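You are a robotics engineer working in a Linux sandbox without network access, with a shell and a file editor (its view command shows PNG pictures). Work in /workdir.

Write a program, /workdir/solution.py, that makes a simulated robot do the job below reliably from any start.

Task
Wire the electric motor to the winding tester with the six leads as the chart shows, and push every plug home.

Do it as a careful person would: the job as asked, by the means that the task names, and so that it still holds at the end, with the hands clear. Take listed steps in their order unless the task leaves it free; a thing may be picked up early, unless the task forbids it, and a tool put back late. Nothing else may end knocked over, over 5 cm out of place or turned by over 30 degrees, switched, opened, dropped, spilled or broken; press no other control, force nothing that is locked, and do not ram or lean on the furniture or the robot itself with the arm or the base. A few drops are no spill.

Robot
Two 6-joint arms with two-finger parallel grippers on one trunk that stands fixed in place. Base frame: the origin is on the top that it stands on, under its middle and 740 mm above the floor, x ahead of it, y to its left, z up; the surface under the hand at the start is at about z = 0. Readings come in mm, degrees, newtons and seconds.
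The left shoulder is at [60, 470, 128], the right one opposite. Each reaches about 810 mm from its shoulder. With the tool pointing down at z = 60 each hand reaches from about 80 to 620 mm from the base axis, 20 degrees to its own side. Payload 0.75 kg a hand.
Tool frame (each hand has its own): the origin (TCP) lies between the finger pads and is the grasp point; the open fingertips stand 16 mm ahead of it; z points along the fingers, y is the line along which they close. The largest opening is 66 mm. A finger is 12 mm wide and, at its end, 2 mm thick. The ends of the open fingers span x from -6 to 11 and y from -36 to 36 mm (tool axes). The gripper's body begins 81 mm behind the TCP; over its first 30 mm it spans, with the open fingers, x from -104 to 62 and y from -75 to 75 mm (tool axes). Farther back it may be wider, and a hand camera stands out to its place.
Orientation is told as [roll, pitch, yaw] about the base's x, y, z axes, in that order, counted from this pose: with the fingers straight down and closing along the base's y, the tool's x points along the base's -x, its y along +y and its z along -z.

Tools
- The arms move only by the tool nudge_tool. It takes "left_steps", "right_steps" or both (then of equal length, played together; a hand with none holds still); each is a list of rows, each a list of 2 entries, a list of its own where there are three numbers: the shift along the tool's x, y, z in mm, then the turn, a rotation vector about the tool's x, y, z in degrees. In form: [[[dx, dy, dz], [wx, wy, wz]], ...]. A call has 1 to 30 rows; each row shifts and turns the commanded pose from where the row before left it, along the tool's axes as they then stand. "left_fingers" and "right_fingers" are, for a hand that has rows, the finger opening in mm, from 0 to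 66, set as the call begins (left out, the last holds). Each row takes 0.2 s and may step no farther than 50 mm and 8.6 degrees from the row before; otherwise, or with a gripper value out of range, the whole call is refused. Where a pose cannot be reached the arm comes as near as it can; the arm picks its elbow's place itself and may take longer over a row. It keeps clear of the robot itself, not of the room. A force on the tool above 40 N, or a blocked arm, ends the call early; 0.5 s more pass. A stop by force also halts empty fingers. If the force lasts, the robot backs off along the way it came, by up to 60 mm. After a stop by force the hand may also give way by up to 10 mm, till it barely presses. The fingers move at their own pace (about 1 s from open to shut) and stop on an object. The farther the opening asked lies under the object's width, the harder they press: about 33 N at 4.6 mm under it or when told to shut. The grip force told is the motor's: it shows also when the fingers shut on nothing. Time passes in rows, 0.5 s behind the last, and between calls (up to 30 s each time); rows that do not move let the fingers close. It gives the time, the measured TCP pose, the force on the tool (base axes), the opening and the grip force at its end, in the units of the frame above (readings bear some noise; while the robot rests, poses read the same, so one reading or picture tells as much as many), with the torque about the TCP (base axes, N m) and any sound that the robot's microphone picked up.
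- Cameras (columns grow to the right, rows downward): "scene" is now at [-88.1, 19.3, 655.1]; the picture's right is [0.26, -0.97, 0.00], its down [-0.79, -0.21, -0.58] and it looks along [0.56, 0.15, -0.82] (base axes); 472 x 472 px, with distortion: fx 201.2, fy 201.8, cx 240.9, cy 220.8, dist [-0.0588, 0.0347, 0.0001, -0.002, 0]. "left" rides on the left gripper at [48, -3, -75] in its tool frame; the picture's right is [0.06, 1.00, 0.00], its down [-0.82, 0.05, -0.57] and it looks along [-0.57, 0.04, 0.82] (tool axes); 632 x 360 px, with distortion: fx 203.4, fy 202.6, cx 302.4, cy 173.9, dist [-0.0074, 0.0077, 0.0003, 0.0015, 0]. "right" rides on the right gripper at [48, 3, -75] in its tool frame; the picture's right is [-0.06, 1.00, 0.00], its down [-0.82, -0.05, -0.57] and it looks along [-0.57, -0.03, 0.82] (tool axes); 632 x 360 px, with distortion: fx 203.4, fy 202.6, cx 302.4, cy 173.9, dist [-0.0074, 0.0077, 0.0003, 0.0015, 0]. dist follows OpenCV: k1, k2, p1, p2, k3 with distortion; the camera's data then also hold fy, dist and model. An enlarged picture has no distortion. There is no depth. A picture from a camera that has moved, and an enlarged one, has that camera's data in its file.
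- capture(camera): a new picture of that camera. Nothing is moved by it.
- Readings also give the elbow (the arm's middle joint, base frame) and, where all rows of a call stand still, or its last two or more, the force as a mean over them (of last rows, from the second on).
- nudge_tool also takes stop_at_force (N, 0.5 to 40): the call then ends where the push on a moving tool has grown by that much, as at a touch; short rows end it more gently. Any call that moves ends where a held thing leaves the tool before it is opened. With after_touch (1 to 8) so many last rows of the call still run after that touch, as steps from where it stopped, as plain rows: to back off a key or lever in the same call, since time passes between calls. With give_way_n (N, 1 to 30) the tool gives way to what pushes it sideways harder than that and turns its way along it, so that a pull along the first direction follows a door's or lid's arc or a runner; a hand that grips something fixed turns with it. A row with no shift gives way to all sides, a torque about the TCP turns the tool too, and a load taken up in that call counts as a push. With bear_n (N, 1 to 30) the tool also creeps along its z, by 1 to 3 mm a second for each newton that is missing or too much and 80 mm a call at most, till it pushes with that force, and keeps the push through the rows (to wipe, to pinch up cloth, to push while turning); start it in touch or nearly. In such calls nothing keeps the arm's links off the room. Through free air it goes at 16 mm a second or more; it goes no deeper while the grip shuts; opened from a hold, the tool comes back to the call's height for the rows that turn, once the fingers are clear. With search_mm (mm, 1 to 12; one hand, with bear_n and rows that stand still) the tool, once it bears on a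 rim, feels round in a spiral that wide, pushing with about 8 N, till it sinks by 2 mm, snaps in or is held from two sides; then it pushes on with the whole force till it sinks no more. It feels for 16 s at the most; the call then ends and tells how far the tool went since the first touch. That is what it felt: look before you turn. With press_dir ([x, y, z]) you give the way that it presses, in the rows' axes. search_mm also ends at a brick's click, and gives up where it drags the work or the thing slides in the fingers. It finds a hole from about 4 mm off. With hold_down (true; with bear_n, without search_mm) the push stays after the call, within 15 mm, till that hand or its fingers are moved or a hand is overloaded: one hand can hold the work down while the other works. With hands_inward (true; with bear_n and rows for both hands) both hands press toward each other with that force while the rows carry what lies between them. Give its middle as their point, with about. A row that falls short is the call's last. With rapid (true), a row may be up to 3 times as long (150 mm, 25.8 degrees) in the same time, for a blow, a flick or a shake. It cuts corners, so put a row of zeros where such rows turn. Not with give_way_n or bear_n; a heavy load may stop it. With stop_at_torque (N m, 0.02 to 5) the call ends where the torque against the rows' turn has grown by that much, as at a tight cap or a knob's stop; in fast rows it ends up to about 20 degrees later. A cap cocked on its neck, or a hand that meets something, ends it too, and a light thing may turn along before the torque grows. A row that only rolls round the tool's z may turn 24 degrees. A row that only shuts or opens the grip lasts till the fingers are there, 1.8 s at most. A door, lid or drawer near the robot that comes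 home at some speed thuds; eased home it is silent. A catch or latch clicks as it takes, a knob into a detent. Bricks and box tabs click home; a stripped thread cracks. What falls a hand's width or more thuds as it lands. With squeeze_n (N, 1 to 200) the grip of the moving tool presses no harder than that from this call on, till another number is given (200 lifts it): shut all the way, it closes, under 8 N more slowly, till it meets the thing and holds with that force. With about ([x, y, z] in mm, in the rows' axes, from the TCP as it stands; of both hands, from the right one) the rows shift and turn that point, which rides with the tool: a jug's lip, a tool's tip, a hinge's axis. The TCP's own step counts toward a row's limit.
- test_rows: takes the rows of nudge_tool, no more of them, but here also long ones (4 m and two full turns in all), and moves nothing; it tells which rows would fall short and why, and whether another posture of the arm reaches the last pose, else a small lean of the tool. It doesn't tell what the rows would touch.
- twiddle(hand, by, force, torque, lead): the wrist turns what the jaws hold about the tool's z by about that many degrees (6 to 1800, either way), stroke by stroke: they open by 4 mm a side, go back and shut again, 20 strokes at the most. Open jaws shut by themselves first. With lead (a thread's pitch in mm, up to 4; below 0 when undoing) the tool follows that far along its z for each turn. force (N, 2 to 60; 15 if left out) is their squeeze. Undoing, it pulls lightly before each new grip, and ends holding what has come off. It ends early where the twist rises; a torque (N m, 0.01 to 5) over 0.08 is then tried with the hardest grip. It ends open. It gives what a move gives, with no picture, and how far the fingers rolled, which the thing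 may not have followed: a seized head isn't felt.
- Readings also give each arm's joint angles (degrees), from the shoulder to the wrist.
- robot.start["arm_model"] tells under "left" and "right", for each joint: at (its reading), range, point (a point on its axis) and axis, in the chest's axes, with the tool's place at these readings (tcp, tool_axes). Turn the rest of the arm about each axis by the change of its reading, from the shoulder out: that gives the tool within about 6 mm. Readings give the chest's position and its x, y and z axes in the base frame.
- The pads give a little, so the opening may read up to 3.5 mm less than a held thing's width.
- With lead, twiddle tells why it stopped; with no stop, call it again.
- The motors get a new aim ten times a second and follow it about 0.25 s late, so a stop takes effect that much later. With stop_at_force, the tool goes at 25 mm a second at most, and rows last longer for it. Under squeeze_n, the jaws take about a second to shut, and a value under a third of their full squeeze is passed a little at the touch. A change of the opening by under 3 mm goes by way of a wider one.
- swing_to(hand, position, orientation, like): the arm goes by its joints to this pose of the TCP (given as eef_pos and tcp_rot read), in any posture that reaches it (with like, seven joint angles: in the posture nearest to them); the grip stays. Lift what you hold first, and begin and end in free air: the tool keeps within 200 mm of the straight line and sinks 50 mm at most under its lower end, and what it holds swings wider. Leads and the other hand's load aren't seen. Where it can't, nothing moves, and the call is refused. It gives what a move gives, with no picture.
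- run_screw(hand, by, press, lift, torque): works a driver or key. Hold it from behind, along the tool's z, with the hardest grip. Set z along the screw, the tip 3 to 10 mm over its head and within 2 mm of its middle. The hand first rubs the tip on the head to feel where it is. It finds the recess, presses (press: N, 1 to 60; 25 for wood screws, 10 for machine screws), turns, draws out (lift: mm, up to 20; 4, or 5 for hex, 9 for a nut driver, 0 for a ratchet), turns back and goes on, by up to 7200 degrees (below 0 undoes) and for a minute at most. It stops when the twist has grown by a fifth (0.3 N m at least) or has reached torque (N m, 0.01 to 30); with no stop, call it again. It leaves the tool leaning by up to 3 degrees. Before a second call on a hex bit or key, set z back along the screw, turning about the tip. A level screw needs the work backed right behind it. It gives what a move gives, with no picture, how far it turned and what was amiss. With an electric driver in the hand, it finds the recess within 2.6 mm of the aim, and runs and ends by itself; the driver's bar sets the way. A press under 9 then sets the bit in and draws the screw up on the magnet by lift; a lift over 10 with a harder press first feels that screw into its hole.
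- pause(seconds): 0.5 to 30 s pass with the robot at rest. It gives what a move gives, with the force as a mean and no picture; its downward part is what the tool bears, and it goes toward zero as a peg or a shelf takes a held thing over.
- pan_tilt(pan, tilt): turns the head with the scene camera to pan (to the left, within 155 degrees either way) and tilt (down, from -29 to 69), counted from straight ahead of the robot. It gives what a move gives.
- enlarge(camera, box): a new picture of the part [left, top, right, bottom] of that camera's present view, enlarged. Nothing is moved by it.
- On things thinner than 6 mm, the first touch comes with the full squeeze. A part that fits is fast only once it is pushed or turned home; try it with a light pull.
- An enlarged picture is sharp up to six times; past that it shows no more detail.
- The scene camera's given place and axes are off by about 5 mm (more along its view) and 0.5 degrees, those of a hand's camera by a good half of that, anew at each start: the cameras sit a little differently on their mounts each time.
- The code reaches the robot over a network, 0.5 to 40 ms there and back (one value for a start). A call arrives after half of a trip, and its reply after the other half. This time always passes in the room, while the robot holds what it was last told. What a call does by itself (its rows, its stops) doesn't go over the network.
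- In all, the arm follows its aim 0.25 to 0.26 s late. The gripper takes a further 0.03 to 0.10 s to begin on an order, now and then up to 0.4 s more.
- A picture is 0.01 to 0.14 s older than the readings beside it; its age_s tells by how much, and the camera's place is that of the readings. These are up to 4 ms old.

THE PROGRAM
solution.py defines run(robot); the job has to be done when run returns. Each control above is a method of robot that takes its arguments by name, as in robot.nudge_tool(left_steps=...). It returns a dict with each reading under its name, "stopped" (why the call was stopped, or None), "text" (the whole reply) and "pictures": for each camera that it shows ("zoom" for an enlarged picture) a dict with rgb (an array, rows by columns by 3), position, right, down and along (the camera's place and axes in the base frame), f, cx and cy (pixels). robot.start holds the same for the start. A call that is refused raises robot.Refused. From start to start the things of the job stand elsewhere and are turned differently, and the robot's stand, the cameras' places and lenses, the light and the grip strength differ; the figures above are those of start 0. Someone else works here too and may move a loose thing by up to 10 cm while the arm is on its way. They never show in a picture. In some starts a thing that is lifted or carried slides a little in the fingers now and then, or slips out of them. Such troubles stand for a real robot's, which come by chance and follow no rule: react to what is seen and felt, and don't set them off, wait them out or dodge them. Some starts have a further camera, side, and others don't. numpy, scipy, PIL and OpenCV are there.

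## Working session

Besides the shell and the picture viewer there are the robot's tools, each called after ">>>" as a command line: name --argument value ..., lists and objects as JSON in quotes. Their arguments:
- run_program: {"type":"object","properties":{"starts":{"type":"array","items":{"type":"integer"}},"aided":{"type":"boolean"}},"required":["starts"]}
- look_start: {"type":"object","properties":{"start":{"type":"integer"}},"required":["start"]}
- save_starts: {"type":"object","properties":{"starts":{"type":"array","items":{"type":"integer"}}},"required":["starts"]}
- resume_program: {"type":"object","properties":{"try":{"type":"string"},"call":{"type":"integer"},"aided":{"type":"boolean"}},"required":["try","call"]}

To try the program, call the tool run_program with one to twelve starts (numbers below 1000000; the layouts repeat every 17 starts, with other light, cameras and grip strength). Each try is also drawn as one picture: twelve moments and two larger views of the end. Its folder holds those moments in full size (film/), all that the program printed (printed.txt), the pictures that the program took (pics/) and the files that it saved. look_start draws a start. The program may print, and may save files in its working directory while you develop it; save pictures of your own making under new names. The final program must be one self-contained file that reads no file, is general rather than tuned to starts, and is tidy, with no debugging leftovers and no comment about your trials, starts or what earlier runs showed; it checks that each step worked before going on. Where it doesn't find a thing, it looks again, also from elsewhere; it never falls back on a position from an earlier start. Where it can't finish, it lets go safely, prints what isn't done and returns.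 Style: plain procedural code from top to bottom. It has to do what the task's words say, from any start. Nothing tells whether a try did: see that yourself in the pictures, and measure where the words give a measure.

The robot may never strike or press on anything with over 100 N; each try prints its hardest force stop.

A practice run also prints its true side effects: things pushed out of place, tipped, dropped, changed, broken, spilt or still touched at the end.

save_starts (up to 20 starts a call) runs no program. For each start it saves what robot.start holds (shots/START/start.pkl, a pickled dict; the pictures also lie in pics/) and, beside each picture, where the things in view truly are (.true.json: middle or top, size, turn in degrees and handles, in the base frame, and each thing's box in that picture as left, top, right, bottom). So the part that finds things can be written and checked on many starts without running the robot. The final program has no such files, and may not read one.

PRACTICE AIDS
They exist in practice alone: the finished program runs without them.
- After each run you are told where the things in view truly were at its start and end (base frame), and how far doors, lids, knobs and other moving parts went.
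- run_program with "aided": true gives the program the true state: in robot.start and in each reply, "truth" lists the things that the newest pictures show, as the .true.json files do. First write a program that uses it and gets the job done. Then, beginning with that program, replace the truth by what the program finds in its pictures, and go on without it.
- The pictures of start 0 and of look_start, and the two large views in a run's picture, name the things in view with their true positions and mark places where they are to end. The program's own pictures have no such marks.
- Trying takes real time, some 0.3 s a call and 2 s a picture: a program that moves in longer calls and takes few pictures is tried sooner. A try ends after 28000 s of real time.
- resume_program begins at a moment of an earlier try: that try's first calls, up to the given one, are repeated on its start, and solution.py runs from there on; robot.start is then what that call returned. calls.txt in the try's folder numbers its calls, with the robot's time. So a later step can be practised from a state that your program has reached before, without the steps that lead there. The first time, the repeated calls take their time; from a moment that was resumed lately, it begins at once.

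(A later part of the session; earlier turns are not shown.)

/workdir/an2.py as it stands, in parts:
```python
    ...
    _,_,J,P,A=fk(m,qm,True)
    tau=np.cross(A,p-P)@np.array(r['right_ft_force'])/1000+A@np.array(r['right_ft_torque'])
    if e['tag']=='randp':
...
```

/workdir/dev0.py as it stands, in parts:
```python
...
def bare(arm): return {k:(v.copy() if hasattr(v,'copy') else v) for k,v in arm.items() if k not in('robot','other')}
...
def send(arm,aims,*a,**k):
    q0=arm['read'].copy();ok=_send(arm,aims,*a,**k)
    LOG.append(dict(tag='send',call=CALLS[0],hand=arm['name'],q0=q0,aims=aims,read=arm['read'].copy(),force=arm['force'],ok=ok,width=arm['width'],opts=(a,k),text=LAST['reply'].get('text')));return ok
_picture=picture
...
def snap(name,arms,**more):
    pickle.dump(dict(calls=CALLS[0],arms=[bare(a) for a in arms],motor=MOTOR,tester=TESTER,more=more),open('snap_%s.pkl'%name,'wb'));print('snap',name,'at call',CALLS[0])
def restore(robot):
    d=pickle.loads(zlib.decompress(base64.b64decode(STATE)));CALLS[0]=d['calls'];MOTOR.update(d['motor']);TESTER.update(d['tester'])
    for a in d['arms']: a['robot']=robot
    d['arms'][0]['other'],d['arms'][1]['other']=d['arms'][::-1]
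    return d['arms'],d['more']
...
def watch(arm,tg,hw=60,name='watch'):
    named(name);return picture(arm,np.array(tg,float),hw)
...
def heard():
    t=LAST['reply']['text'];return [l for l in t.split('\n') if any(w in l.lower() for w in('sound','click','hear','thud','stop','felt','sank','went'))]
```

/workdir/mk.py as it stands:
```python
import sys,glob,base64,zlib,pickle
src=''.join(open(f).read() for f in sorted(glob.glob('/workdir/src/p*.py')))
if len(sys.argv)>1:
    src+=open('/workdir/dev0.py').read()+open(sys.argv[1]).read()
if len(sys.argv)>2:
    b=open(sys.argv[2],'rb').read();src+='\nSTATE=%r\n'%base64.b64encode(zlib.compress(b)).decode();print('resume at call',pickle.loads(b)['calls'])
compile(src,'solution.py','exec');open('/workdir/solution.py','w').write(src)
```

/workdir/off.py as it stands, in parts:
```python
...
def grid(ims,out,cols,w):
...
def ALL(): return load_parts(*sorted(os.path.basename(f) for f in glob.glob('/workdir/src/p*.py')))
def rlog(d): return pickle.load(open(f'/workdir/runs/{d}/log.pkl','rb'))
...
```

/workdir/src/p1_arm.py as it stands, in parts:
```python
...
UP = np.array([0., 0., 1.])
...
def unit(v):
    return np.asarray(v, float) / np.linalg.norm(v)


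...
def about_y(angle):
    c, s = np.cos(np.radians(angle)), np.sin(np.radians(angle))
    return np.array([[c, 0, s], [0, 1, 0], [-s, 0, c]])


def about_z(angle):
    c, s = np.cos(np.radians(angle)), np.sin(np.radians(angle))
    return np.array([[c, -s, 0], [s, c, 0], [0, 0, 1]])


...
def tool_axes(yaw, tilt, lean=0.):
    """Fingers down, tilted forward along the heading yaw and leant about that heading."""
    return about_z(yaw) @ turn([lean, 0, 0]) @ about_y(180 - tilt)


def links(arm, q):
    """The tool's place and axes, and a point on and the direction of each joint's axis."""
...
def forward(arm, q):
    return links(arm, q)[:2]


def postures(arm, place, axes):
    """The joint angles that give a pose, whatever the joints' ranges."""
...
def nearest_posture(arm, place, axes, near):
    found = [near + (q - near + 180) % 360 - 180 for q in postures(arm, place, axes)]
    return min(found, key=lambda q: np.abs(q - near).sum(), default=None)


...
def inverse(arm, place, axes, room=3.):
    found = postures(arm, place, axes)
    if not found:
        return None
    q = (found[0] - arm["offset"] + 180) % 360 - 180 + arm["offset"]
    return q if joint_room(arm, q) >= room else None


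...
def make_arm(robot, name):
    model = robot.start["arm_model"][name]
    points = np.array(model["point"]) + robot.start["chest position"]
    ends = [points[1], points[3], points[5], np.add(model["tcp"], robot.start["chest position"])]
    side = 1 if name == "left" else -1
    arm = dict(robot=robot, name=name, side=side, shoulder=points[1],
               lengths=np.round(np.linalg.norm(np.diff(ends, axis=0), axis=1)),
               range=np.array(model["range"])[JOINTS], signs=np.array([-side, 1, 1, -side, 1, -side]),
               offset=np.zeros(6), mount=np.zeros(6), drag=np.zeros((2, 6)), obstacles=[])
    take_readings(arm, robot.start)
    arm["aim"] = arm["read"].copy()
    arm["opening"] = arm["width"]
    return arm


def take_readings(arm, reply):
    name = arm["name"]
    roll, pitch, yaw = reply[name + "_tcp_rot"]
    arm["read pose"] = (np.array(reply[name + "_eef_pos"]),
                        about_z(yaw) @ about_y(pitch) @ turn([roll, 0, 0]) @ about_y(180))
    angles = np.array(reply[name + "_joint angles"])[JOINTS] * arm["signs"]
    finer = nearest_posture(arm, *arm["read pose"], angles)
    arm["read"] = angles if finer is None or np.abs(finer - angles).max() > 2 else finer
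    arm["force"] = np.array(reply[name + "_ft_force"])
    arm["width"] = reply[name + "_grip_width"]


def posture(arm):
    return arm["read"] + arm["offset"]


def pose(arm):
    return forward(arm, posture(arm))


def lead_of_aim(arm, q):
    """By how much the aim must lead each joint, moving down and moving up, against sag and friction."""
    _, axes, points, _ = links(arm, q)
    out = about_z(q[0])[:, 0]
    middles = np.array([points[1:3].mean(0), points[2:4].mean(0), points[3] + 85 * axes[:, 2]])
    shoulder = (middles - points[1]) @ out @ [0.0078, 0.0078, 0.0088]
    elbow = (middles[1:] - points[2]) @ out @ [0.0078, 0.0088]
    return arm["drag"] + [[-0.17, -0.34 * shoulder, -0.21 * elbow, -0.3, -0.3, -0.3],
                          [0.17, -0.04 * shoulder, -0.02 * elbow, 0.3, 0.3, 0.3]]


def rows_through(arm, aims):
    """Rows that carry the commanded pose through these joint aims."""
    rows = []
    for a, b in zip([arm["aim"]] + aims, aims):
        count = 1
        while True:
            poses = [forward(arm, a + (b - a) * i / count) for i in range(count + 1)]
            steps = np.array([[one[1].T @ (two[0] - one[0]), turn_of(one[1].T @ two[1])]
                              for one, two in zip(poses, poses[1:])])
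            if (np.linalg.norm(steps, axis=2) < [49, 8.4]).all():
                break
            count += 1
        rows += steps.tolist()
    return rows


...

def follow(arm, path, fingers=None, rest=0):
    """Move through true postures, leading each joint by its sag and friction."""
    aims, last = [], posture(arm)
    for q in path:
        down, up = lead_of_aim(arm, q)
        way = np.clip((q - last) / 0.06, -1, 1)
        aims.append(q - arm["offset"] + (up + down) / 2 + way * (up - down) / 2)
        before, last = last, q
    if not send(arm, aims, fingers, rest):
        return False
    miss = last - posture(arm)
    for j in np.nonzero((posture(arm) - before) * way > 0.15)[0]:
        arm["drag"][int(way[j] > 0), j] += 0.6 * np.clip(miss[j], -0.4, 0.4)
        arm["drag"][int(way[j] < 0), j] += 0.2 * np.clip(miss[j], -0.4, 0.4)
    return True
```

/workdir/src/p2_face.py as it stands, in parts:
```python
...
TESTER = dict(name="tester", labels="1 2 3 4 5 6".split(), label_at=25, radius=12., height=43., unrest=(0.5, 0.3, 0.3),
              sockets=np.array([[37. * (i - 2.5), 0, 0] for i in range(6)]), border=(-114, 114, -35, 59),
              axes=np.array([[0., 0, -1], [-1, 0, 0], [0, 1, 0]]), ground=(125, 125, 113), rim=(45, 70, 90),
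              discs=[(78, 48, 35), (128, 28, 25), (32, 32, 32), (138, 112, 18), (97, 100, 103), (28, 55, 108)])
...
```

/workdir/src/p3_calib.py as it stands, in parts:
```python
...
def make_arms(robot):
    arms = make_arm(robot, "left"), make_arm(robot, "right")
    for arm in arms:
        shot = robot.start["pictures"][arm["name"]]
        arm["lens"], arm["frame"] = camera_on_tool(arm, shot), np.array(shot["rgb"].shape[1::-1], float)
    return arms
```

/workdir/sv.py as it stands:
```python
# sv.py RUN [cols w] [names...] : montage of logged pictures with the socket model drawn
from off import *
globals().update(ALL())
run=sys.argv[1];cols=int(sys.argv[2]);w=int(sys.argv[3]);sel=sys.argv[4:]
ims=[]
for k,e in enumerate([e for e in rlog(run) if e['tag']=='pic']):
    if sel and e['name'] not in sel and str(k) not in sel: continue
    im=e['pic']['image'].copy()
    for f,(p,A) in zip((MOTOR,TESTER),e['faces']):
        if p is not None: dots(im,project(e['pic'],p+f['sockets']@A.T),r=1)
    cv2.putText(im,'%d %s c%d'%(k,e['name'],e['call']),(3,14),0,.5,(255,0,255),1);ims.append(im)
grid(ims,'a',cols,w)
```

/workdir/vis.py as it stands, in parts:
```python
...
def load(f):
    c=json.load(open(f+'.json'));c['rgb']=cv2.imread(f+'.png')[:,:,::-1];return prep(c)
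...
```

View /workdir/v/a.png

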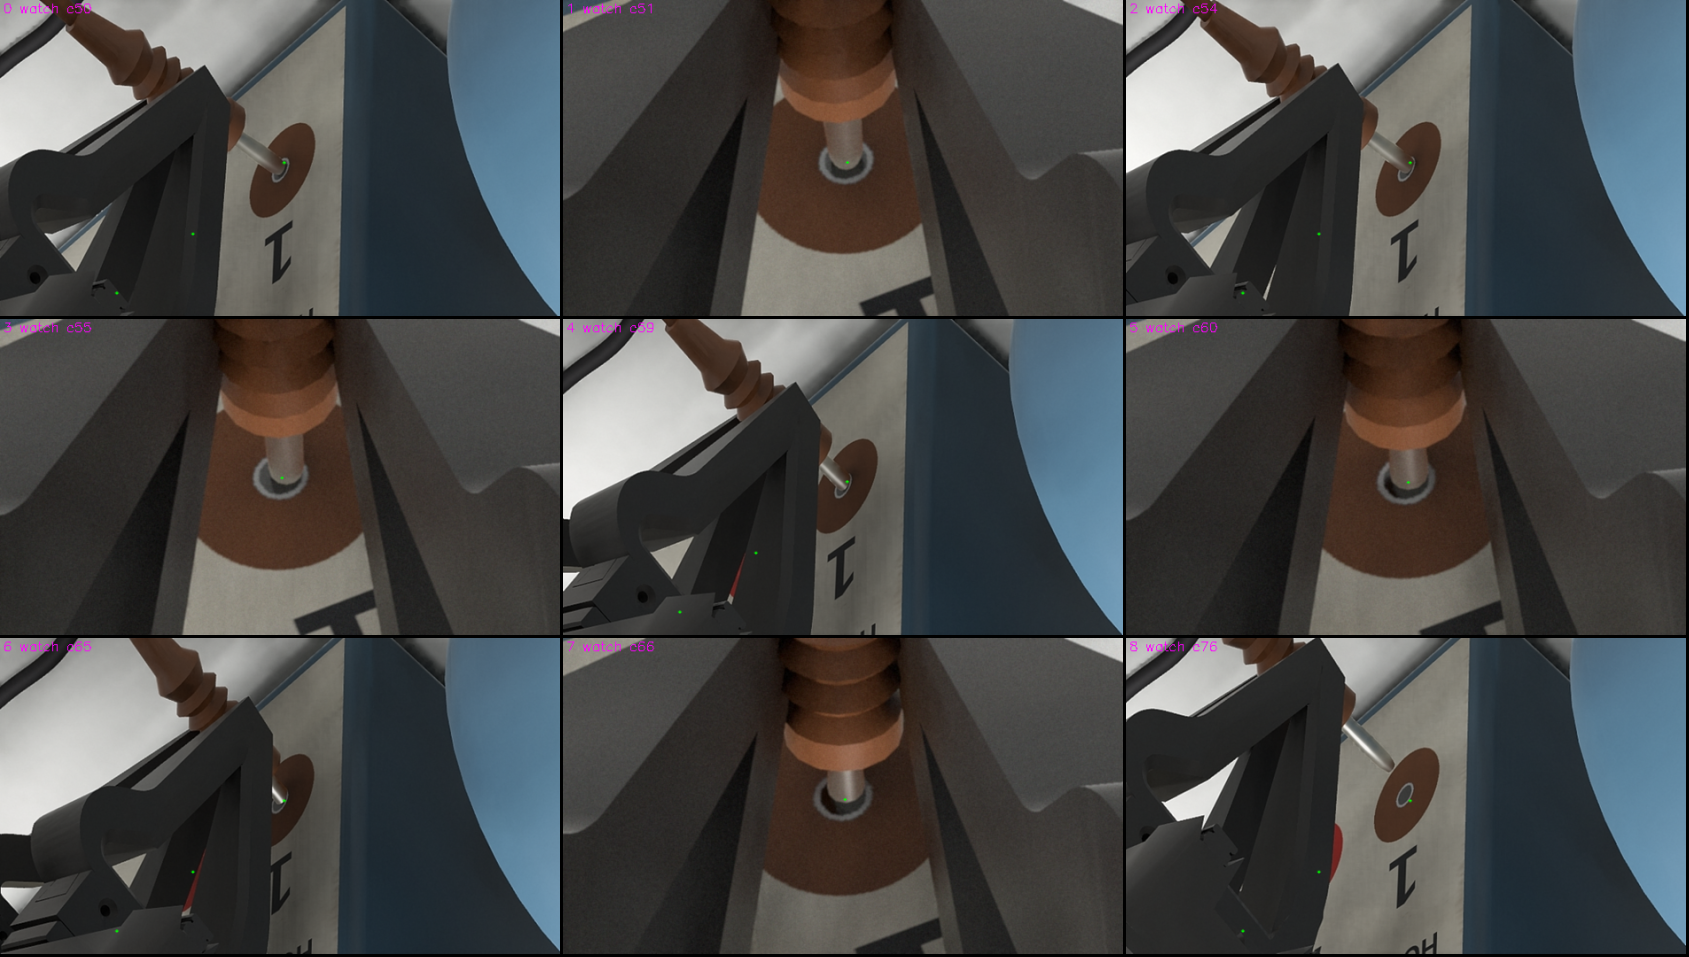

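```bash
cd /workdir
python - <<'EOF'
s=open('/workdir/dev0.py').read()
s=s.replace("text=LAST['reply'].get('text')","reply={k:v for k,v in LAST['reply'].items() if k not in('pictures','truth')}")
open('/workdir/dev0.py','w').write(s)
EOF
cat > e10.py <<'EOF'
from scipy.spatial.transform import Rotation
def sync(a,q):
    p,A=forward(a,q);e=Rotation.from_matrix(A@about_y(180).T).as_euler('xyz',degrees=True)
    r=a['robot'].swing_to(hand=a['name'],position=p.tolist(),orientation=e.tolist());take_readings(a,r);a['aim']=q.copy()
    print('sync',q-a['read'])
def experiment(robot):
    L,R=make_arms(robot);rng=np.random.default_rng(1)
    for a,poses in((R,[((280,-250,80),tool_axes(-90,24)),((270,-60,110),tool_axes(0,24,20)),((180,-80,60),tool_axes(-70,24))]),
                   (L,[((280,330,80),tool_axes(90,24)),((430,230,250),tool_axes(110,-66))])):
        sync(a,inverse(a,np.array([250.,440*a['side'],320]),tool_axes(-20*a['side'],0)))
        for p,A in poses:
            p=np.array(p,float);send(a,[inverse(a,p+[0,0,60],A)],rest=2);x=np.zeros(3)
            for k in range(7):
                d=unit(rng.normal(size=3)-x/15);st=rng.choice([1,2,4])
                for j in range(5):
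                    x=x+d*st;send(a,[inverse(a,p+x,A)],rest=2)
            send(a,[],rest=5);send(a,[inverse(a,p+[0,0,60],A)],rest=2)
        send(a,[inverse(a,np.array([250.,440*a['side'],320]),tool_axes(-20*a['side'],0))],rest=2)
    pickle.dump([bare(L),bare(R)],open('arms.pkl','wb'))
EOF
python mk.py e10.py
```

```text
(no output)
```

>>> run_program --starts '[1,3,7]'

```text
start 1: the program ran to its end; ended at 241 s after 194 calls; force stops 0; side effects: none; picture: runs/015_start1/film.png
truly, at the start (base frame, mm): grey lead middle [163.0, -51.0, 2.0]; grey plug middle [202.0, 228.0, 6.0], turned 171.0 degrees; grey plug middle [123.0, -329.0, 6.0], turned 171.0 degrees; red lead middle [217.0, 44.0, 2.0]; red plug middle [250.0, 323.0, 6.0], turned 172.0 degrees; red plug middle [185.0, -235.0, 6.0], turned 172.0 degrees; brown lead middle [270.0, 28.0, 2.0]; brown plug middle [282.0, 308.0, 6.0], turned 177.0 degrees; brown plug middle [261.0, -253.0, 6.0], turned 177.0 degrees; blue lead middle [315.0, -16.0, 2.0]; blue plug middle [319.0, 265.0, 6.0], turned 178.0 degrees; blue plug middle [316.0, -298.0, 6.0], turned 179.0 degrees; black lead middle [401.0, -29.0, 2.0]; black plug middle [402.0, 252.0, 6.0], turned 179.0 degrees; black plug middle [400.0, -310.0, 6.0], turned 179.0 degrees; yellow lead middle [337.0, 61.0, 2.0]
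truly, at the end (base frame, mm): grey lead middle [163.0, -51.0, 2.0]; grey plug middle [202.0, 228.0, 6.0], turned 171.0 degrees; grey plug middle [123.0, -329.0, 6.0], turned 171.0 degrees; red lead middle [217.0, 44.0, 2.0]; red plug middle [250.0, 323.0, 6.0], turned 172.0 degrees; red plug middle [185.0, -235.0, 6.0], turned 172.0 degrees; brown lead middle [270.0, 28.0, 2.0]; brown plug middle [282.0, 308.0, 6.0], turned 177.0 degrees; brown plug middle [261.0, -253.0, 6.0], turned 177.0 degrees; blue lead middle [315.0, -16.0, 2.0]; blue plug middle [319.0, 265.0, 6.0], turned 178.0 degrees; blue plug middle [316.0, -298.0, 6.0], turned 179.0 degrees; black lead middle [401.0, -29.0, 2.0]; black plug middle [402.0, 252.0, 6.0], turned 179.0 degrees; black plug middle [400.0, -310.0, 6.0], turned 179.0 degrees; yellow lead middle [337.0, 61.0, 2.0]
sync [-0.05 -0.91  0.06 -0.01 -0.16 -0.25]
sync [ 0.35 -1.18  0.17  0.03  0.09  0.36]

start 3: the program ran to its end; ended at 240 s after 194 calls; force stops 0; side effects: none; picture: runs/015_start3/film.png
truly, at the start (base frame, mm): grey lead middle [190.0, -38.0, 2.0]; grey plug middle [183.0, 243.0, 6.0], turned -180.0 degrees; grey plug middle [197.0, -319.0, 6.0], turned -180.0 degrees; red lead middle [223.0, 66.0, 2.0]; red plug middle [195.0, 346.0, 6.0], turned -175.0 degrees; red plug middle [251.0, -213.0, 6.0], turned -176.0 degrees; brown lead middle [288.0, 12.0, 2.0]; brown plug middle [289.0, 293.0, 6.0], turned 179.0 degrees; brown plug middle [289.0, -269.0, 6.0], turned 179.0 degrees; blue lead middle [328.0, 132.0, 2.0]; blue plug middle [354.0, 412.0, 6.0], turned 174.0 degrees; blue plug middle [303.0, -148.0, 6.0], turned 174.0 degrees; black lead middle [354.0, -38.0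, 2.0]; black plug middle [352.0, 243.0, 6.0], turned 179.0 degrees; black plug middle [358.0, -319.0, 6.0], turned 179.0 degrees; yellow lead middle [409.0, -60.0, 2.0]
truly, at the end (base frame, mm): grey lead middle [190.0, -38.0, 2.0]; grey plug middle [183.0, 243.0, 6.0], turned -180.0 degrees; grey plug middle [197.0, -319.0, 6.0], turned -180.0 degrees; red lead middle [223.0, 66.0, 2.0]; red plug middle [195.0, 346.0, 6.0], turned -175.0 degrees; red plug middle [251.0, -213.0, 6.0], turned -176.0 degrees; brown lead middle [288.0, 12.0, 2.0]; brown plug middle [289.0, 293.0, 6.0], turned 179.0 degrees; brown plug middle [289.0, -269.0, 6.0], turned 179.0 degrees; blue lead middle [328.0, 132.0, 2.0]; blue plug middle [354.0, 412.0, 6.0], turned 174.0 degrees; blue plug middle [303.0, -148.0, 6.0], turned 174.0 degrees; black lead middle [354.0, -38.0, 2.0]; black plug middle [352.0, 243.0, 6.0], turned 179.0 degrees; black plug middle [358.0, -319.0, 6.0], turned 179.0 degrees; yellow lead middle [409.0, -60.0, 2.0]
sync [-0.06 -1.05  0.26 -0.09  0.17 -0.29]
sync [ 0.   -1.03  0.2   0.09  0.2   0.23]

start 7: the program ran to its end; ended at 239 s after 194 calls; force stops 0; side effects: none; picture: runs/015_start7/film.png
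truly, at the start (base frame, mm): grey lead middle [219.0, -27.0, 2.0]; grey plug middle [215.0, 254.0, 6.0], turned 179.0 degrees; grey plug middle [222.0, -308.0, 6.0], turned 179.0 degrees; red lead middle [304.0, 178.0, 3.0]; red plug middle [349.0, 455.0, 6.0], turned 170.0 degrees; red plug middle [260.0, -98.0, 6.0], turned 172.0 degrees; brown lead middle [289.0, -45.0, 4.0]; brown plug middle [284.0, 235.0, 6.0], turned -179.0 degrees; brown plug middle [297.0, -325.0, 6.0], turned -179.0 degrees; blue lead middle [288.0, 54.0, 3.0]; blue plug middle [276.0, 334.0, 6.0], turned -179.0 degrees; blue plug middle [302.0, -225.0, 6.0], turned -161.0 degrees; black lead middle [388.0, 56.0, 2.0]; black plug middle [430.0, 334.0, 6.0], turned 172.0 degrees; black plug middle [347.0, -222.0, 6.0], turned 171.0 degrees; yellow lead middle [374.0, 94.0, 2.0]
truly, at the end (base frame, mm): grey lead middle [219.0, -27.0, 2.0]; grey plug middle [215.0, 254.0, 6.0], turned 179.0 degrees; grey plug middle [222.0, -308.0, 6.0], turned 179.0 degrees; red lead middle [304.0, 178.0, 3.0]; red plug middle [349.0, 455.0, 6.0], turned 170.0 degrees; red plug middle [260.0, -98.0, 6.0], turned 172.0 degrees; brown lead middle [289.0, -45.0, 4.0]; brown plug middle [284.0, 235.0, 6.0], turned -179.0 degrees; brown plug middle [297.0, -325.0, 6.0], turned -179.0 degrees; blue lead middle [288.0, 54.0, 3.0]; blue plug middle [276.0, 334.0, 6.0], turned -179.0 degrees; blue plug middle [302.0, -225.0, 6.0], turned -161.0 degrees; black lead middle [388.0, 56.0, 2.0]; black plug middle [430.0, 334.0, 6.0], turned 172.0 degrees; black plug middle [347.0, -222.0, 6.0], turned 171.0 degrees; yellow lead middle [374.0, 94.0, 2.0]
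sync [-0.48 -1.19  0.25  0.09 -0.06 -0.56]
sync [ 0.21 -1.08  0.1   0.09  0.36  0.54]
```

```bash
cd /workdir && cat > t12.py <<'EOF'
from off import *
globals().update(ALL())
np.set_printoptions(precision=2,suppress=True,linewidth=220,formatter={'float':lambda x:'%6.2f'%x})
D=[]
for s in(1,3,7):
    arms={a['name']:a for a in pickle.load(open(f'runs/015_start{s}/arms.pkl','rb'))}
    prev={}
    for e in rlog(f'015_start{s}'):
        h=e['hand'];a=arms[h];r=e['reply']
        aim=e['aims'][-1] if e['aims'] else prev[h]
        p,A,pts,ax=links(a,e['read'])
        F=np.array(r.get(h+'_mean force',r[h+'_ft_force']));M=np.array(r[h+'_ft_torque'])
        tau=np.cross(ax,p-pts)@F/1000+ax@M
        D.append(dict(s=s,h=h,q=e['read'],dq=e['read']-e['q0'],daim=aim-prev.get(h,aim),lead=aim-e['read'],tau=tau,arm=a,F=F,M=M));prev[h]=aim
pickle.dump(D,open('fr.pkl','wb'))
import matplotlib;matplotlib.use('Agg');import matplotlib.pyplot as plt
fig,ax=plt.subplots(6,2,figsize=(18,13),gridspec_kw=dict(width_ratios=[4,1]))
for j in range(6):
    for s,c in zip((1,3,7),'rgb'):
        E=[d for d in D if d['s']==s]
        ax[j,0].plot([d['lead'][j] for d in E],c+'.-',lw=.6,ms=3)
        ax[j,1].plot([d['lead'][j] for d in E],[d['tau'][j] for d in E],c+'.',ms=3)
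    ax[j,0].bar(range(len(E)),np.clip([d['daim'][j] for d in E],-1,1),color='k',alpha=.25);ax[j,0].grid();ax[j,1].grid()
plt.tight_layout();plt.savefig('v/a.png',dpi=100)
EOF
python t12.py
```

```text
Traceback (most recent call last):
  File "/workdir/t12.py", line 16, in <module>
    import matplotlib;matplotlib.use('Agg');import matplotlib.pyplot as plt
    ^^^^^^^^^^^^^^^^^
ModuleNotFoundError: No module named 'matplotlib'
```

```bash
cd /workdir && cat >> off.py <<'EOF'
def plot(series,w,h,title=''):
    """series: list of (x,y,colour,line)"""
    import cv2, numpy as np
    im=np.full((h,w,3),255,np.uint8)
    X=np.concatenate([np.asarray(s[0],float) for s in series]);Y=np.concatenate([np.asarray(s[1],float) for s in series])
    x0,x1,y0,y1=X.min(),X.max()+1e-9,Y.min(),Y.max()+1e-9
    f=lambda x,y:np.c_[40+(np.asarray(x,float)-x0)/(x1-x0)*(w-50),h-18-(np.asarray(y,float)-y0)/(y1-y0)*(h-28)].astype(int)
    for k,(a,b) in enumerate(((x0,x1),(y0,y1))):
        st=10**np.floor(np.log10((b-a)/2));st*=(1 if (b-a)/st<8 else 2 if (b-a)/st<14 else 5)
        for v in np.arange(np.ceil(a/st),b/st)*st:
            p=f([v,v],[y0,y1]) if k==0 else f([x0,x1],[v,v])
            cv2.line(im,tuple(map(int,p[0])),tuple(map(int,p[1])),(215,)*3 if abs(v)>1e-9 else (120,)*3)
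            cv2.putText(im,'%g'%round(v,4),(int(p[0,0])-8,h-4) if k==0 else (1,int(p[0,1])+4),0,.38,(0,0,0),1)
    for x,y,c,line in series:
        p=f(x,y)
        if line: cv2.polylines(im,[p.astype(np.int32)],False,c,1,cv2.LINE_AA)
        for q in p: cv2.circle(im,(int(q[0]),int(q[1])),2,c,-1)
    cv2.putText(im,title,(50,14),0,.5,(0,0,0),1)
    return im
EOF
python - <<'EOF'
s=open('/workdir/t12.py').read()
s=s[:s.index('import matplotlib')]+'''C={1:(220,0,0),3:(0,160,0),7:(0,0,230)};rows=[]
for j in range(6):
    E={s:[d for d in D if d['s']==s] for s in C}
    a=plot([(range(len(E[1])),np.clip([d['daim'][j] for d in E[1]],-.6,.6),(170,170,170),1)]+[(range(len(E[s])),[d['lead'][j] for d in E[s]],C[s],1) for s in C],1500,210,'J%d lead'%(j+1))
    b=plot([([d['lead'][j] for d in E[s]],[d['tau'][j] for d in E[s]],C[s],0) for s in C],360,210,'tau vs lead')
    rows.append(np.hstack([a,b]))
cv2.imwrite('v/a.png',np.vstack(rows)[...,::-1])
'''
open('/workdir/t12.py','w').write(s)
EOF
python t12.py
```

```text
(no output)
```

View /workdir/v/a.png

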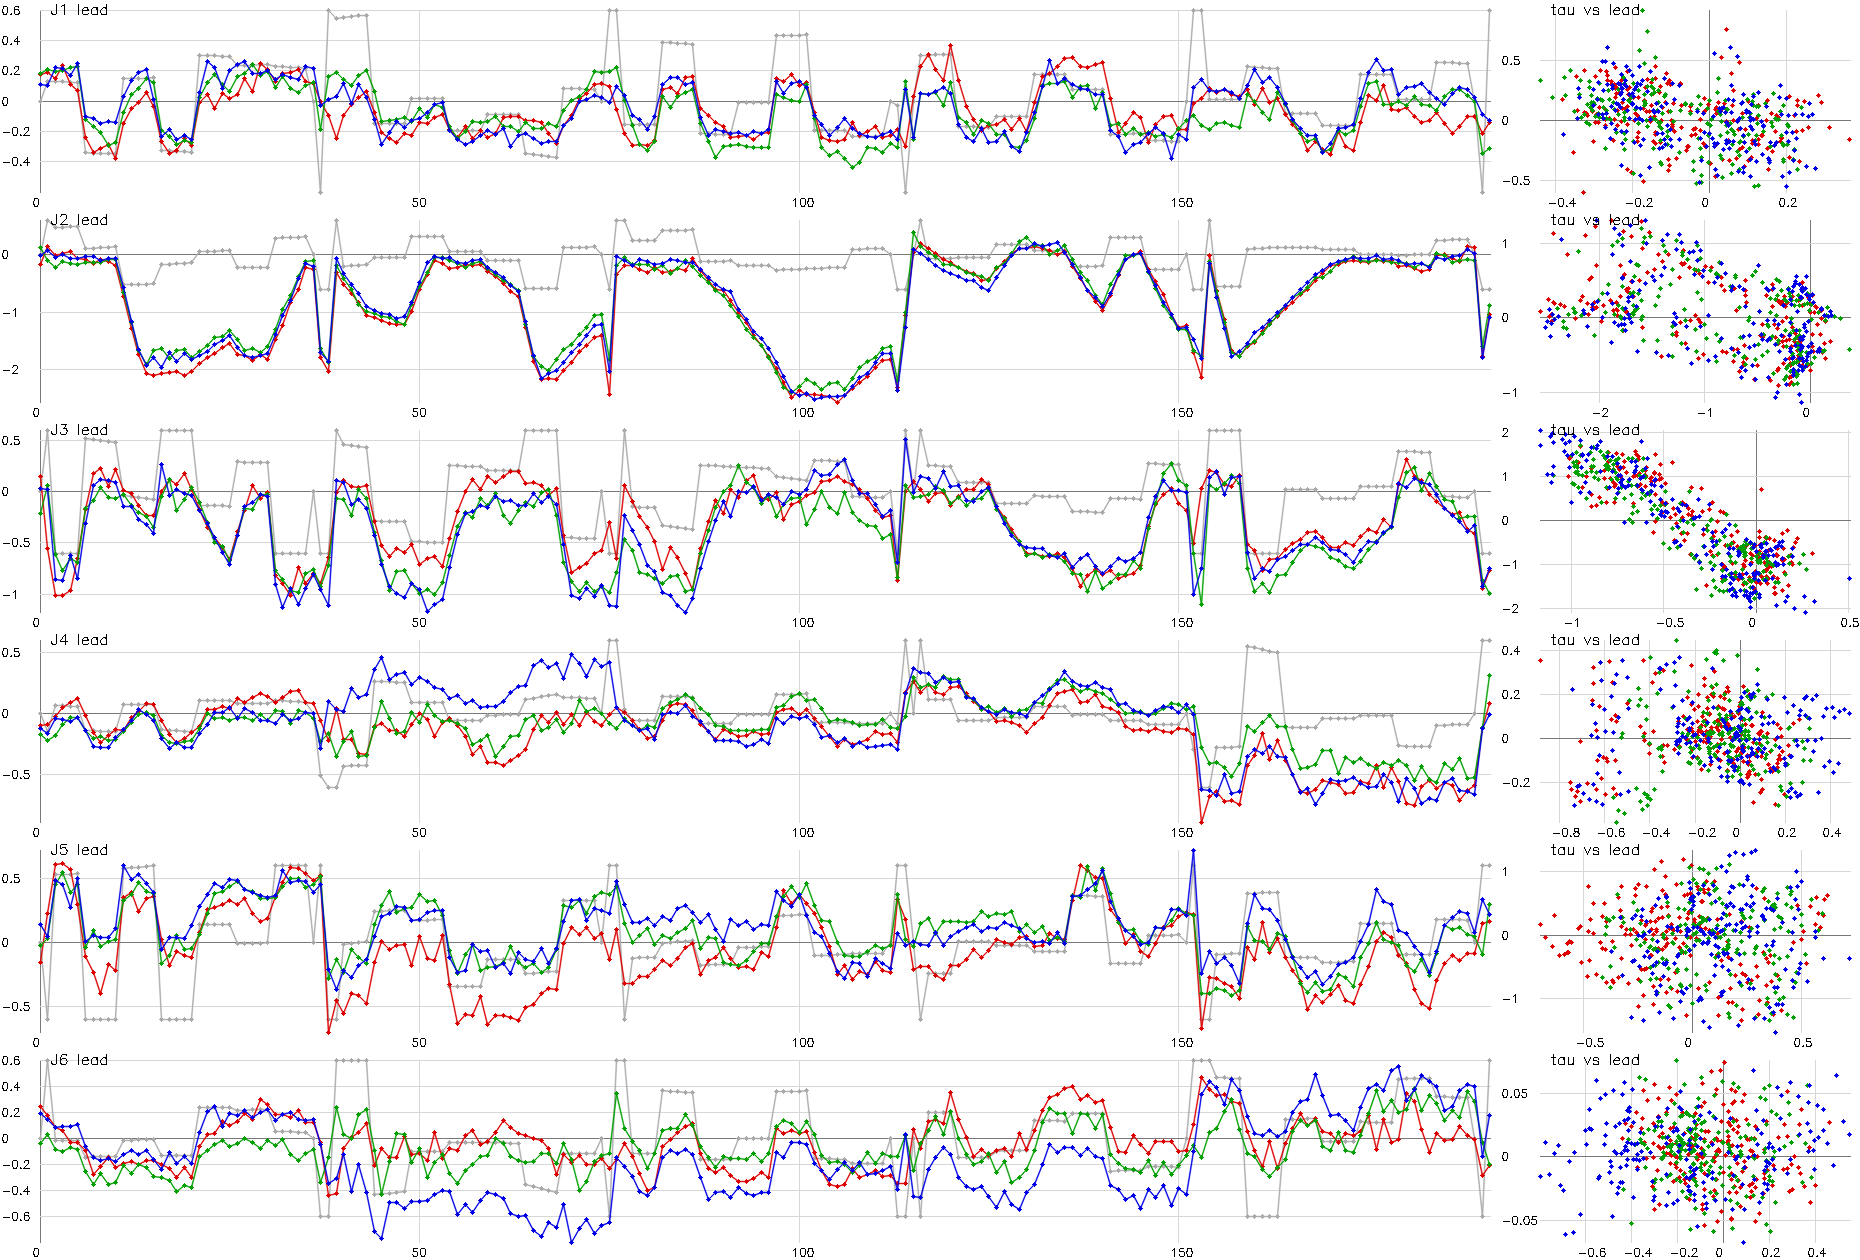

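```bash
cd /workdir && cat > t13.py <<'EOF'
from off import *
import re
globals().update(ALL())
np.set_printoptions(precision=3,suppress=True,linewidth=220)
D=pickle.load(open('fr.pkl','rb'))
def grav(arm,q):
    _, axes, points, _ = links(arm, q)
    out = about_z(q[0])[:, 0]
    middles = np.array([points[1:3].mean(0), points[2:4].mean(0), points[3] + 85 * axes[:, 2]])
    return [0,(middles - points[1]) @ out @ [0.0078, 0.0078, 0.0088],(middles[1:] - points[2]) @ out @ [0.0078, 0.0088],0,0,0]
G=np.array([grav(d['arm'],d['q']) for d in D]);DA=np.array([d['daim'] for d in D]);LE=np.array([d['lead'] for d in D])
seg=np.cumsum(np.abs(DA).max(1)>4)
for j in range(6):
    def sim(x):
        l=0;o=[]
        for g,da in zip(G[:,j],DA[:,j]):
            l=np.clip(l+da*x[4],x[0]+x[2]*g,x[1]+x[3]*g);o.append(l)
        return np.array(o)
    def res(x):
        r=sim(x)-LE[:,j]
        m=np.array([r[seg==k].mean() for k in seg]);return np.r_[r-m,.3*m,1e-3*x[2:4]]
    f=least_squares(res,[-.2,.2,-.3,-.04,1]);r=res(f.x)[:len(D)]
    print(j+1,f.x,'rms',r.std().round(3),'step rms',np.diff(r).std().round(3),'abs',(sim(f.x)-LE[:,j]).std().round(3),G[:,j].min().round(2),G[:,j].max().round(2))
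arm=[e for e in rlog('012_start1') if e['tag']=='pic' and e['hand']=='right'][-1]['arm']
rows=[]
for run in('013_start1','014_start1'):
  for e in rlog(run):
    if e['tag']=='send':
        g=lambda k:np.array(eval(re.search('right_'+k+r': (.*)',e['text']).group(1)))
        p,A,pts,ax=links(arm,e['read']);tau=np.cross(ax,p-pts)@g('mean force')/1000+ax@g('ft_torque')
        rows.append(np.r_[e['aims'][-1]-e['read'],tau])
rows=np.array(rows)
for j in range(6):
    c=np.polyfit(rows[:,j],rows[:,6+j],1);print(j+1,c,'K Nm/rad',-c[0]*57.3,np.corrcoef(rows[:,j],rows[:,6+j])[0,1],np.ptp(rows[:,j]))
cv2.imwrite('v/a.png',np.vstack([np.hstack([plot([(rows[:20,j],rows[:20,6+j],(255,0,0),1),(rows[20:,j],rows[20:,6+j],(0,0,255),1)],420,300,'J%d'%(j+1)) for j in r]) for r in((0,1,2),(3,4,5))]))
EOF
python t13.py
```

```text
1 [-0.226  0.093  0.     0.     0.919] rms 0.067 step rms 0.074 abs 0.094 0.0 0.0
2 [-0.253  0.364 -0.292 -0.08   1.034] rms 0.109 step rms 0.15 abs 0.146 1.85 7.56
3 [-1.174 -0.061  0.115  0.019  1.08 ] rms 0.114 step rms 0.12 abs 0.153 2.87 4.1
4 [-0.231  0.027  0.     0.     1.021] rms 0.061 step rms 0.073 abs 0.205 0.0 0.0
5 [-0.133  0.295  0.     0.     1.04 ] rms 0.093 step rms 0.088 abs 0.197 0.0 0.0
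6 [-0.226  0.081  0.     0.     0.932] rms 0.091 step rms 0.102 abs 0.178 0.0 0.0
1 [-2.544  0.202] K Nm/rad 145.76449954261986 -0.9747417624602961 3.735965519548536
2 [ 0.11  -0.467] K Nm/rad -6.311786075377216 0.055599155916285725 3.489951621524021
3 [-5.261  0.58 ] K Nm/rad 301.48012324190347 -0.9259117251194081 2.093495052544654
4 [-1.332 -0.359] K Nm/rad 76.33752253527959 -0.858602610409935 1.5841427943362216
5 [-3.686 -0.365] K Nm/rad 211.2190126850401 -0.8379891345710178 2.0845576146965357
6 [-0.156  0.001] K Nm/rad 8.931482891272424 -0.8525500247677039 2.324343626015036
```

View /workdir/v/a.png

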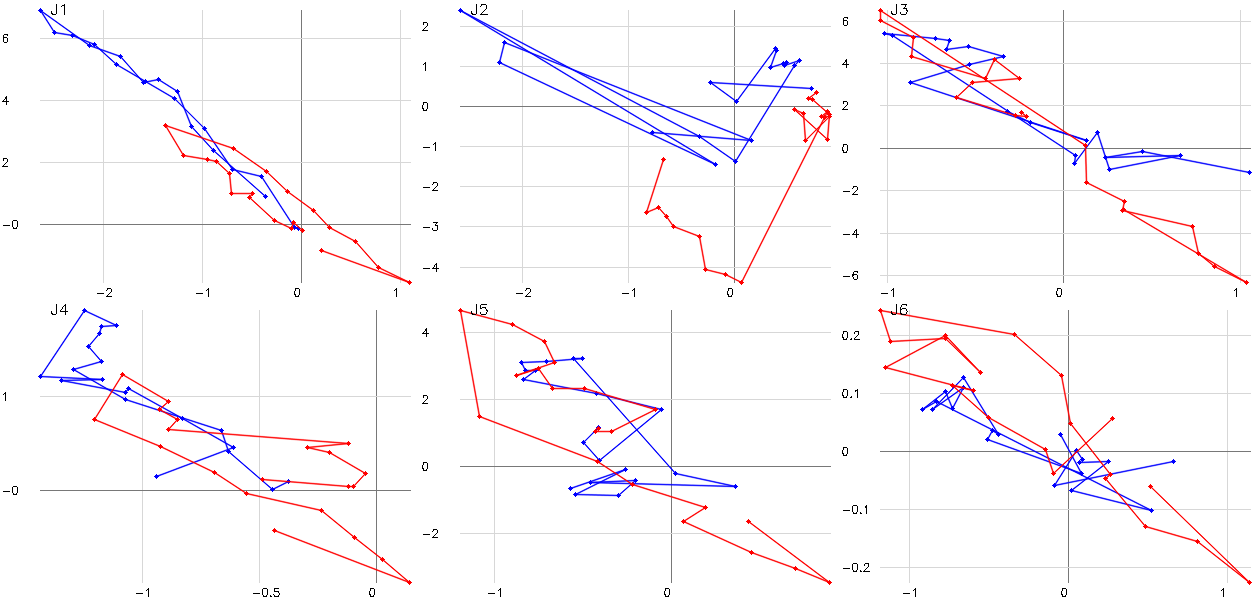

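```bash
cd /workdir && python - <<'EOF'
s=open('src/p1_arm.py').read()
a=s.index('def lead_of_aim');b=s.index('def rows_through')
s=s[:a]+'''def friction_band(arm, q):
    """By how much the aim must lead each joint, moving down and moving up, against sag and friction."""
    _, axes, points, _ = links(arm, q)
    middles = np.array([points[1:3].mean(0), points[2:4].mean(0), points[3] + 85 * axes[:, 2]])
    load = (middles - points[1]) @ about_z(q[0])[:, 0] @ [0.0078, 0.0078, 0.0088]
    return (np.array([-0.15, -0.28 - 0.28 * load, -0.74, -0.12, -0.2, -0.15]),
            np.array([0.15, 0.33 - 0.08 * load, -0.02, 0.12, 0.2, 0.15]))


def aim_for(arm, q, step):
    """The aim that leaves the arm in the true posture q after a step of its joints."""
    down, up = friction_band(arm, q)
    return q - arm["offset"] + (up + down) / 2 + np.clip(step / 0.05, -1, 1) * (up - down) / 2


'''+s[b:]
a=s.index('def follow')
s=s[:a]+'''def follow(arm, path, fingers=None, rest=0, free=True):
    """Move through true postures. A miss in free air tells how far the aim is off what it is taken for."""
    aims = [aim_for(arm, q, q - last) for last, q in zip([posture(arm)] + path, path)]
    if not send(arm, aims, fingers, rest):
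        return False
    if free:
        arm["aim"] = arm["aim"] - 0.75 * np.clip(path[-1] - posture(arm), -2, 2)
    return True
'''
s=s.replace(', drag=np.zeros((2, 6)), obstacles=[])',')').replace('arm["aim"] = arm["read"].copy()\n    arm["opening"]','arm["aim"] = aim_for(arm, arm["read"], 0)\n    arm["opening"]')
open('src/p1_arm.py','w').write(s)
EOF
cat > src/p6_insert.py <<'EOF'


# ---------------------------------------------------------------- plugging in

STIFFNESS = np.array([2.5, 4., 5., 1.8, 3.5, 0.25])     # of the joints, N m per degree


def strain(arm, q, point, force):
    """The lead of the joints' aims that makes a point of the tool push with a force."""
    place, axes, points, directions = links(arm, q)
    return np.cross(directions, place + axes @ point - points) @ force / 1000 / STIFFNESS


def stroke(arm, point, mouth, way, axes, goal, most, force=0., step=2.):
    """Drive a point of the tool along a line from mouth, holding it on the line as the force grows.
    Ends at the depth goal or when the force most brings it no farther; gives depth and force."""
    aside, stalled = np.zeros(3), 0
    for _ in range(40):
        place, now_axes = pose(arm)
        off = place + now_axes @ point - mouth
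        depth = off @ way
        if depth >= goal or stalled == 2:
            break
        q = nearest_posture(arm, mouth + (depth + step) * way - axes @ point, axes, posture(arm))
        shifted = nearest_posture(arm, mouth + (depth + step) * way + aside - axes @ point, axes, q)
        if not send(arm, [aim_for(arm, shifted, q - posture(arm)) + strain(arm, q, point, force * way)]):
            break
        place, now_axes = pose(arm)
        off = place + now_axes @ point - mouth
        gain = off @ way - depth
        aside = np.clip(aside - 0.5 * (off - (off @ way) * way), -5, 5)
        stalled = stalled + 1 if force >= most and gain < 0.3 else 0
        print("   push %.1f" % force, off @ np.c_[axes[:, 1], np.cross(way, axes[:, 1]), way], aside, arm["force"] @ way, heard())
        force = np.clip(force + 1.5 * (step - gain), 0, most)
    return depth, force
EOF
cat > e11.py <<'EOF'
def experiment(robot):
    (L,R),m=restore(robot);tip,B=m['tip'],m['B']
    T=TESTER['turned'];S=TESTER['place']+T@TESTER['sockets'][0];n=-T[:,2]
    at=lambda back,up=0: inverse(R,S-back*n+up*UP-B@tip,B)
    for d in (20,16,12,9,6,4):
        follow(R,[at(d)]);p,A=pose(R);print(d,(p+A@tip-S)@T)
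    print(stroke(R,tip,S,n,B,22,25))
    watch(L,S,50);watch(R,S,30)
    snap('in',(L,R),tip=tip,B=B)
    print(stroke(R,tip,S,-n,B,3,25))
    watch(L,S,50);watch(R,S,30)
EOF
python mk.py e11.py runs/012_start1/snap_hover.pkl
```

```text
resume at call 46
```

>>> resume_program --try "012_start1" --call 46

```text
start 1: the program ran to its end; ended at 95 s after 44 calls; force stops 0; side effects: wi brown lead b is still touched; picture: runs/016_start1/film.png
truly, at the start (base frame, mm): grey lead middle [163.0, -51.0, 2.0]; grey plug middle [202.0, 228.0, 6.0], turned 171.0 degrees; grey plug middle [123.0, -329.0, 6.0], turned 171.0 degrees; red lead middle [217.0, 44.0, 2.0]; red plug middle [250.0, 323.0, 6.0], turned 172.0 degrees; red plug middle [185.0, -235.0, 6.0], turned 172.0 degrees; brown lead middle [270.0, 28.0, 2.0]; brown plug middle [282.0, 308.0, 6.0], turned 177.0 degrees; brown plug middle [261.0, -253.0, 6.0], turned 177.0 degrees; blue lead middle [315.0, -16.0, 2.0]; blue plug middle [319.0, 265.0, 6.0], turned 178.0 degrees; blue plug middle [316.0, -298.0, 6.0], turned 179.0 degrees; black lead middle [401.0, -29.0, 2.0]; black plug middle [402.0, 252.0, 6.0], turned 179.0 degrees; black plug middle [400.0, -310.0, 6.0], turned 179.0 degrees; yellow lead middle [337.0, 61.0, 2.0]
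truly, at the end (base frame, mm): grey lead middle [163.0, -51.0, 2.0]; grey plug middle [202.0, 228.0, 6.0], turned 171.0 degrees; grey plug middle [123.0, -329.0, 6.0], turned 171.0 degrees; red lead middle [213.0, 45.0, 2.0]; red plug middle [250.0, 323.0, 6.0], turned 172.0 degrees; red plug middle [185.0, -235.0, 6.0], turned 171.0 degrees; brown lead middle [265.0, 105.0, 11.0]; brown plug middle [284.0, 351.0, 6.0], turned -9.0 degrees; brown plug middle [422.0, 1.0, 42.0], turned -92.0 degrees; blue lead middle [315.0, -16.0, 2.0]; blue plug middle [319.0, 265.0, 6.0], turned 178.0 degrees; blue plug middle [316.0, -298.0, 6.0], turned 179.0 degrees; black lead middle [401.0, -29.0, 2.0]; black plug middle [402.0, 252.0, 6.0], turned 179.0 degrees; black plug middle [400.0, -310.0, 6.0], turned 179.0 degrees; yellow lead middle [337.0, 61.0, 2.0]
-4.127220345347161 []
   push 0.3 [-0.24 -0.23  2.97] [-0.04 -0.43 -0.28] -4.092586133341566 []
   push 2.4 [-0.13 -0.4   4.99] [-0.04 -0.44 -0.07] -7.378606288782088 []
   push 2.4 [-0.16 -0.33  5.9 ] [-0.04 -0.42  0.11] -5.440981137905673 []
   push 4.0 [-0.28 -0.21  7.87] [-0.03 -0.33  0.26] -4.568475142604163 []
   push 4.0 [-0.29 -0.28 10.08] [-0.02 -0.24  0.44] -7.756584368804149 []
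   push 3.7 [-0.24 -0.59 11.11] [-0.02 -0.24  0.76] -10.511353581909423 []
   push 5.2 [-0.29 -0.41 11.91] [-0.01 -0.17  0.99] -3.735810251236258 []
   push 7.0 [-0.25 -0.43 12.41] [-0.01 -0.13  1.24] -14.075762141289522 []
   push 9.2 [-0.01 -0.45 13.2 ] [-0.02 -0.21  1.45] -12.471313560906193 []
   push 11.0 [-0.19 -0.44 16.75] [-0.02 -0.2   1.69] -13.396716490397806 ['heard: snap']
   push 8.7 [-0.18 -0.47 16.68] [-0.01 -0.2   1.94] -17.8544650089072 []
   push 11.8 [-0.22 -0.54 16.82] [-0.01 -0.19  2.22] -8.024929378765217 []
   push 14.6 [-0.18 -0.57 16.91] [-0.01 -0.21  2.52] -11.346582483773407 []
   push 17.5 [ 0.35 -0.13 18.33] [-0.03 -0.4   2.52] -11.60742001983098 []
   push 18.3 [ 0.74 -0.17 19.25] [-0.07 -0.78  2.47] -16.178906277956038 []
   push 20.0 [ 1.17 -0.02 20.72] [-0.12 -1.33  2.28] -19.330276855669368 []
   push 20.8 [ 1.33 -0.02 21.14] [-0.18 -1.97  2.06] -21.244844616430075 []
   push 23.1 [ 1.45 -0.07 21.54] [-0.24 -2.66  1.84] -19.73565856795643 []
   push 25.0 [ 1.6  -0.59 21.72] [-0.32 -3.52  1.84] -18.042121240130875 []
   push 25.0 [ 1.64 -0.54 21.85] [-0.4  -4.38  1.81] -21.994143244656563 []
(np.float64(21.851186502619264), np.float64(25.0))
snap in at call 77
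   push 0.0 [  1.     0.03 -21.29] [-0.04 -0.48 -0.16] -8.162115595163609 []
   push 2.2 [  0.87  -0.35 -21.14] [-0.08 -0.83 -0.47] -11.458621776409705 []
   push 4.9 [  0.94  -0.17 -20.29] [-0.11 -1.25 -0.72] -14.264516399744709 []
   push 6.7 [  0.58  -0.44 -19.29] [-0.13 -1.45 -1.03] -11.300886440089819 []
   push 8.2 [  0.69  -0.32 -15.55] [-0.16 -1.72 -1.3 ] -10.295002303644264 []
   push 5.5 [  0.96  -0.44 -10.51] [-0.19 -2.1  -1.67] -6.066602117349271 []
   push 1.0 [ 0.95 -0.24 -7.46] [-0.23 -2.5  -1.95] -4.617406213619142 ['heard: pop']
   push 0.0 [-0.01  0.07 -4.13] [-0.23 -2.51 -1.91] -3.3959577695452197 []
   push 0.0 [-0.08 -0.14 -3.73] [-0.23 -2.45 -1.97] -1.9763145266299118 []
   push 2.4 [1.45 2.18 2.23] [-0.32 -3.5  -1.19] -2.653075819137913 []
   push 0.0 [-4.35  1.45  4.6 ] [-0.16 -1.71  0.24] -3.760394116172059 []
(np.float64(4.600334709592654), np.float64(0.0))
```

```bash
cd /workdir
python sv.py 016_start1 2 632; head -12 runs/016_start1/printed.txt; python -c "
from off import *
for e in rlog('016_start1'):
    if e['tag']=='send' and 'heard' in e['reply']['text']: print({k:v for k,v in e['reply'].items() if 'left' not in k and 'right' not in k and k!='text'})
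"
```

```text
20 [-2.11 13.31 17.47]
16 [-0.8   4.42 17.13]
12 [-0.19  0.53 11.79]
9 [ 0.41 -0.58  8.86]
6 [-0.2  -0.92  6.32]
4 [-0.88 -0.23  3.61]
   push 0.0 [ 0.52  0.57 -1.44] [-0.01 -0.15 -0.36] -1.4915289378309051 []
   push 0.0 [ 0.88  0.35 -0.36] [-0.05 -0.5  -0.67] -3.043324914568226 []
   push 1.4 [-0.16 -0.47  2.34] [-0.05 -0.5  -0.43] -4.127220345347161 []
   push 0.3 [-0.24 -0.23  2.97] [-0.04 -0.43 -0.28] -4.092586133341566 []
   push 2.4 [-0.13 -0.4   4.99] [-0.04 -0.44 -0.07] -7.378606288782088 []
   push 2.4 [-0.16 -0.33  5.9 ] [-0.04 -0.42  0.11] -5.440981137905673 []
{'stopped': None, 'time': 79.5, 'chest position': [-0.0, -0.1, 128.0], 'chest axes': [[1.0, 0.0, 0.0], [0.0, 1.0, 0.0], [0.0, 0.0, 1.0]], 'head pan, tilt': [-3.3, 57.8], 'heard': 'snap'}
{'stopped': None, 'time': 92.0, 'chest position': [-0.0, -0.1, 128.0], 'chest axes': [[1.0, 0.0, 0.0], [0.0, 1.0, 0.0], [0.0, 0.0, 1.0]], 'head pan, tilt': [-3.3, 57.8], 'heard': 'pop'}
```

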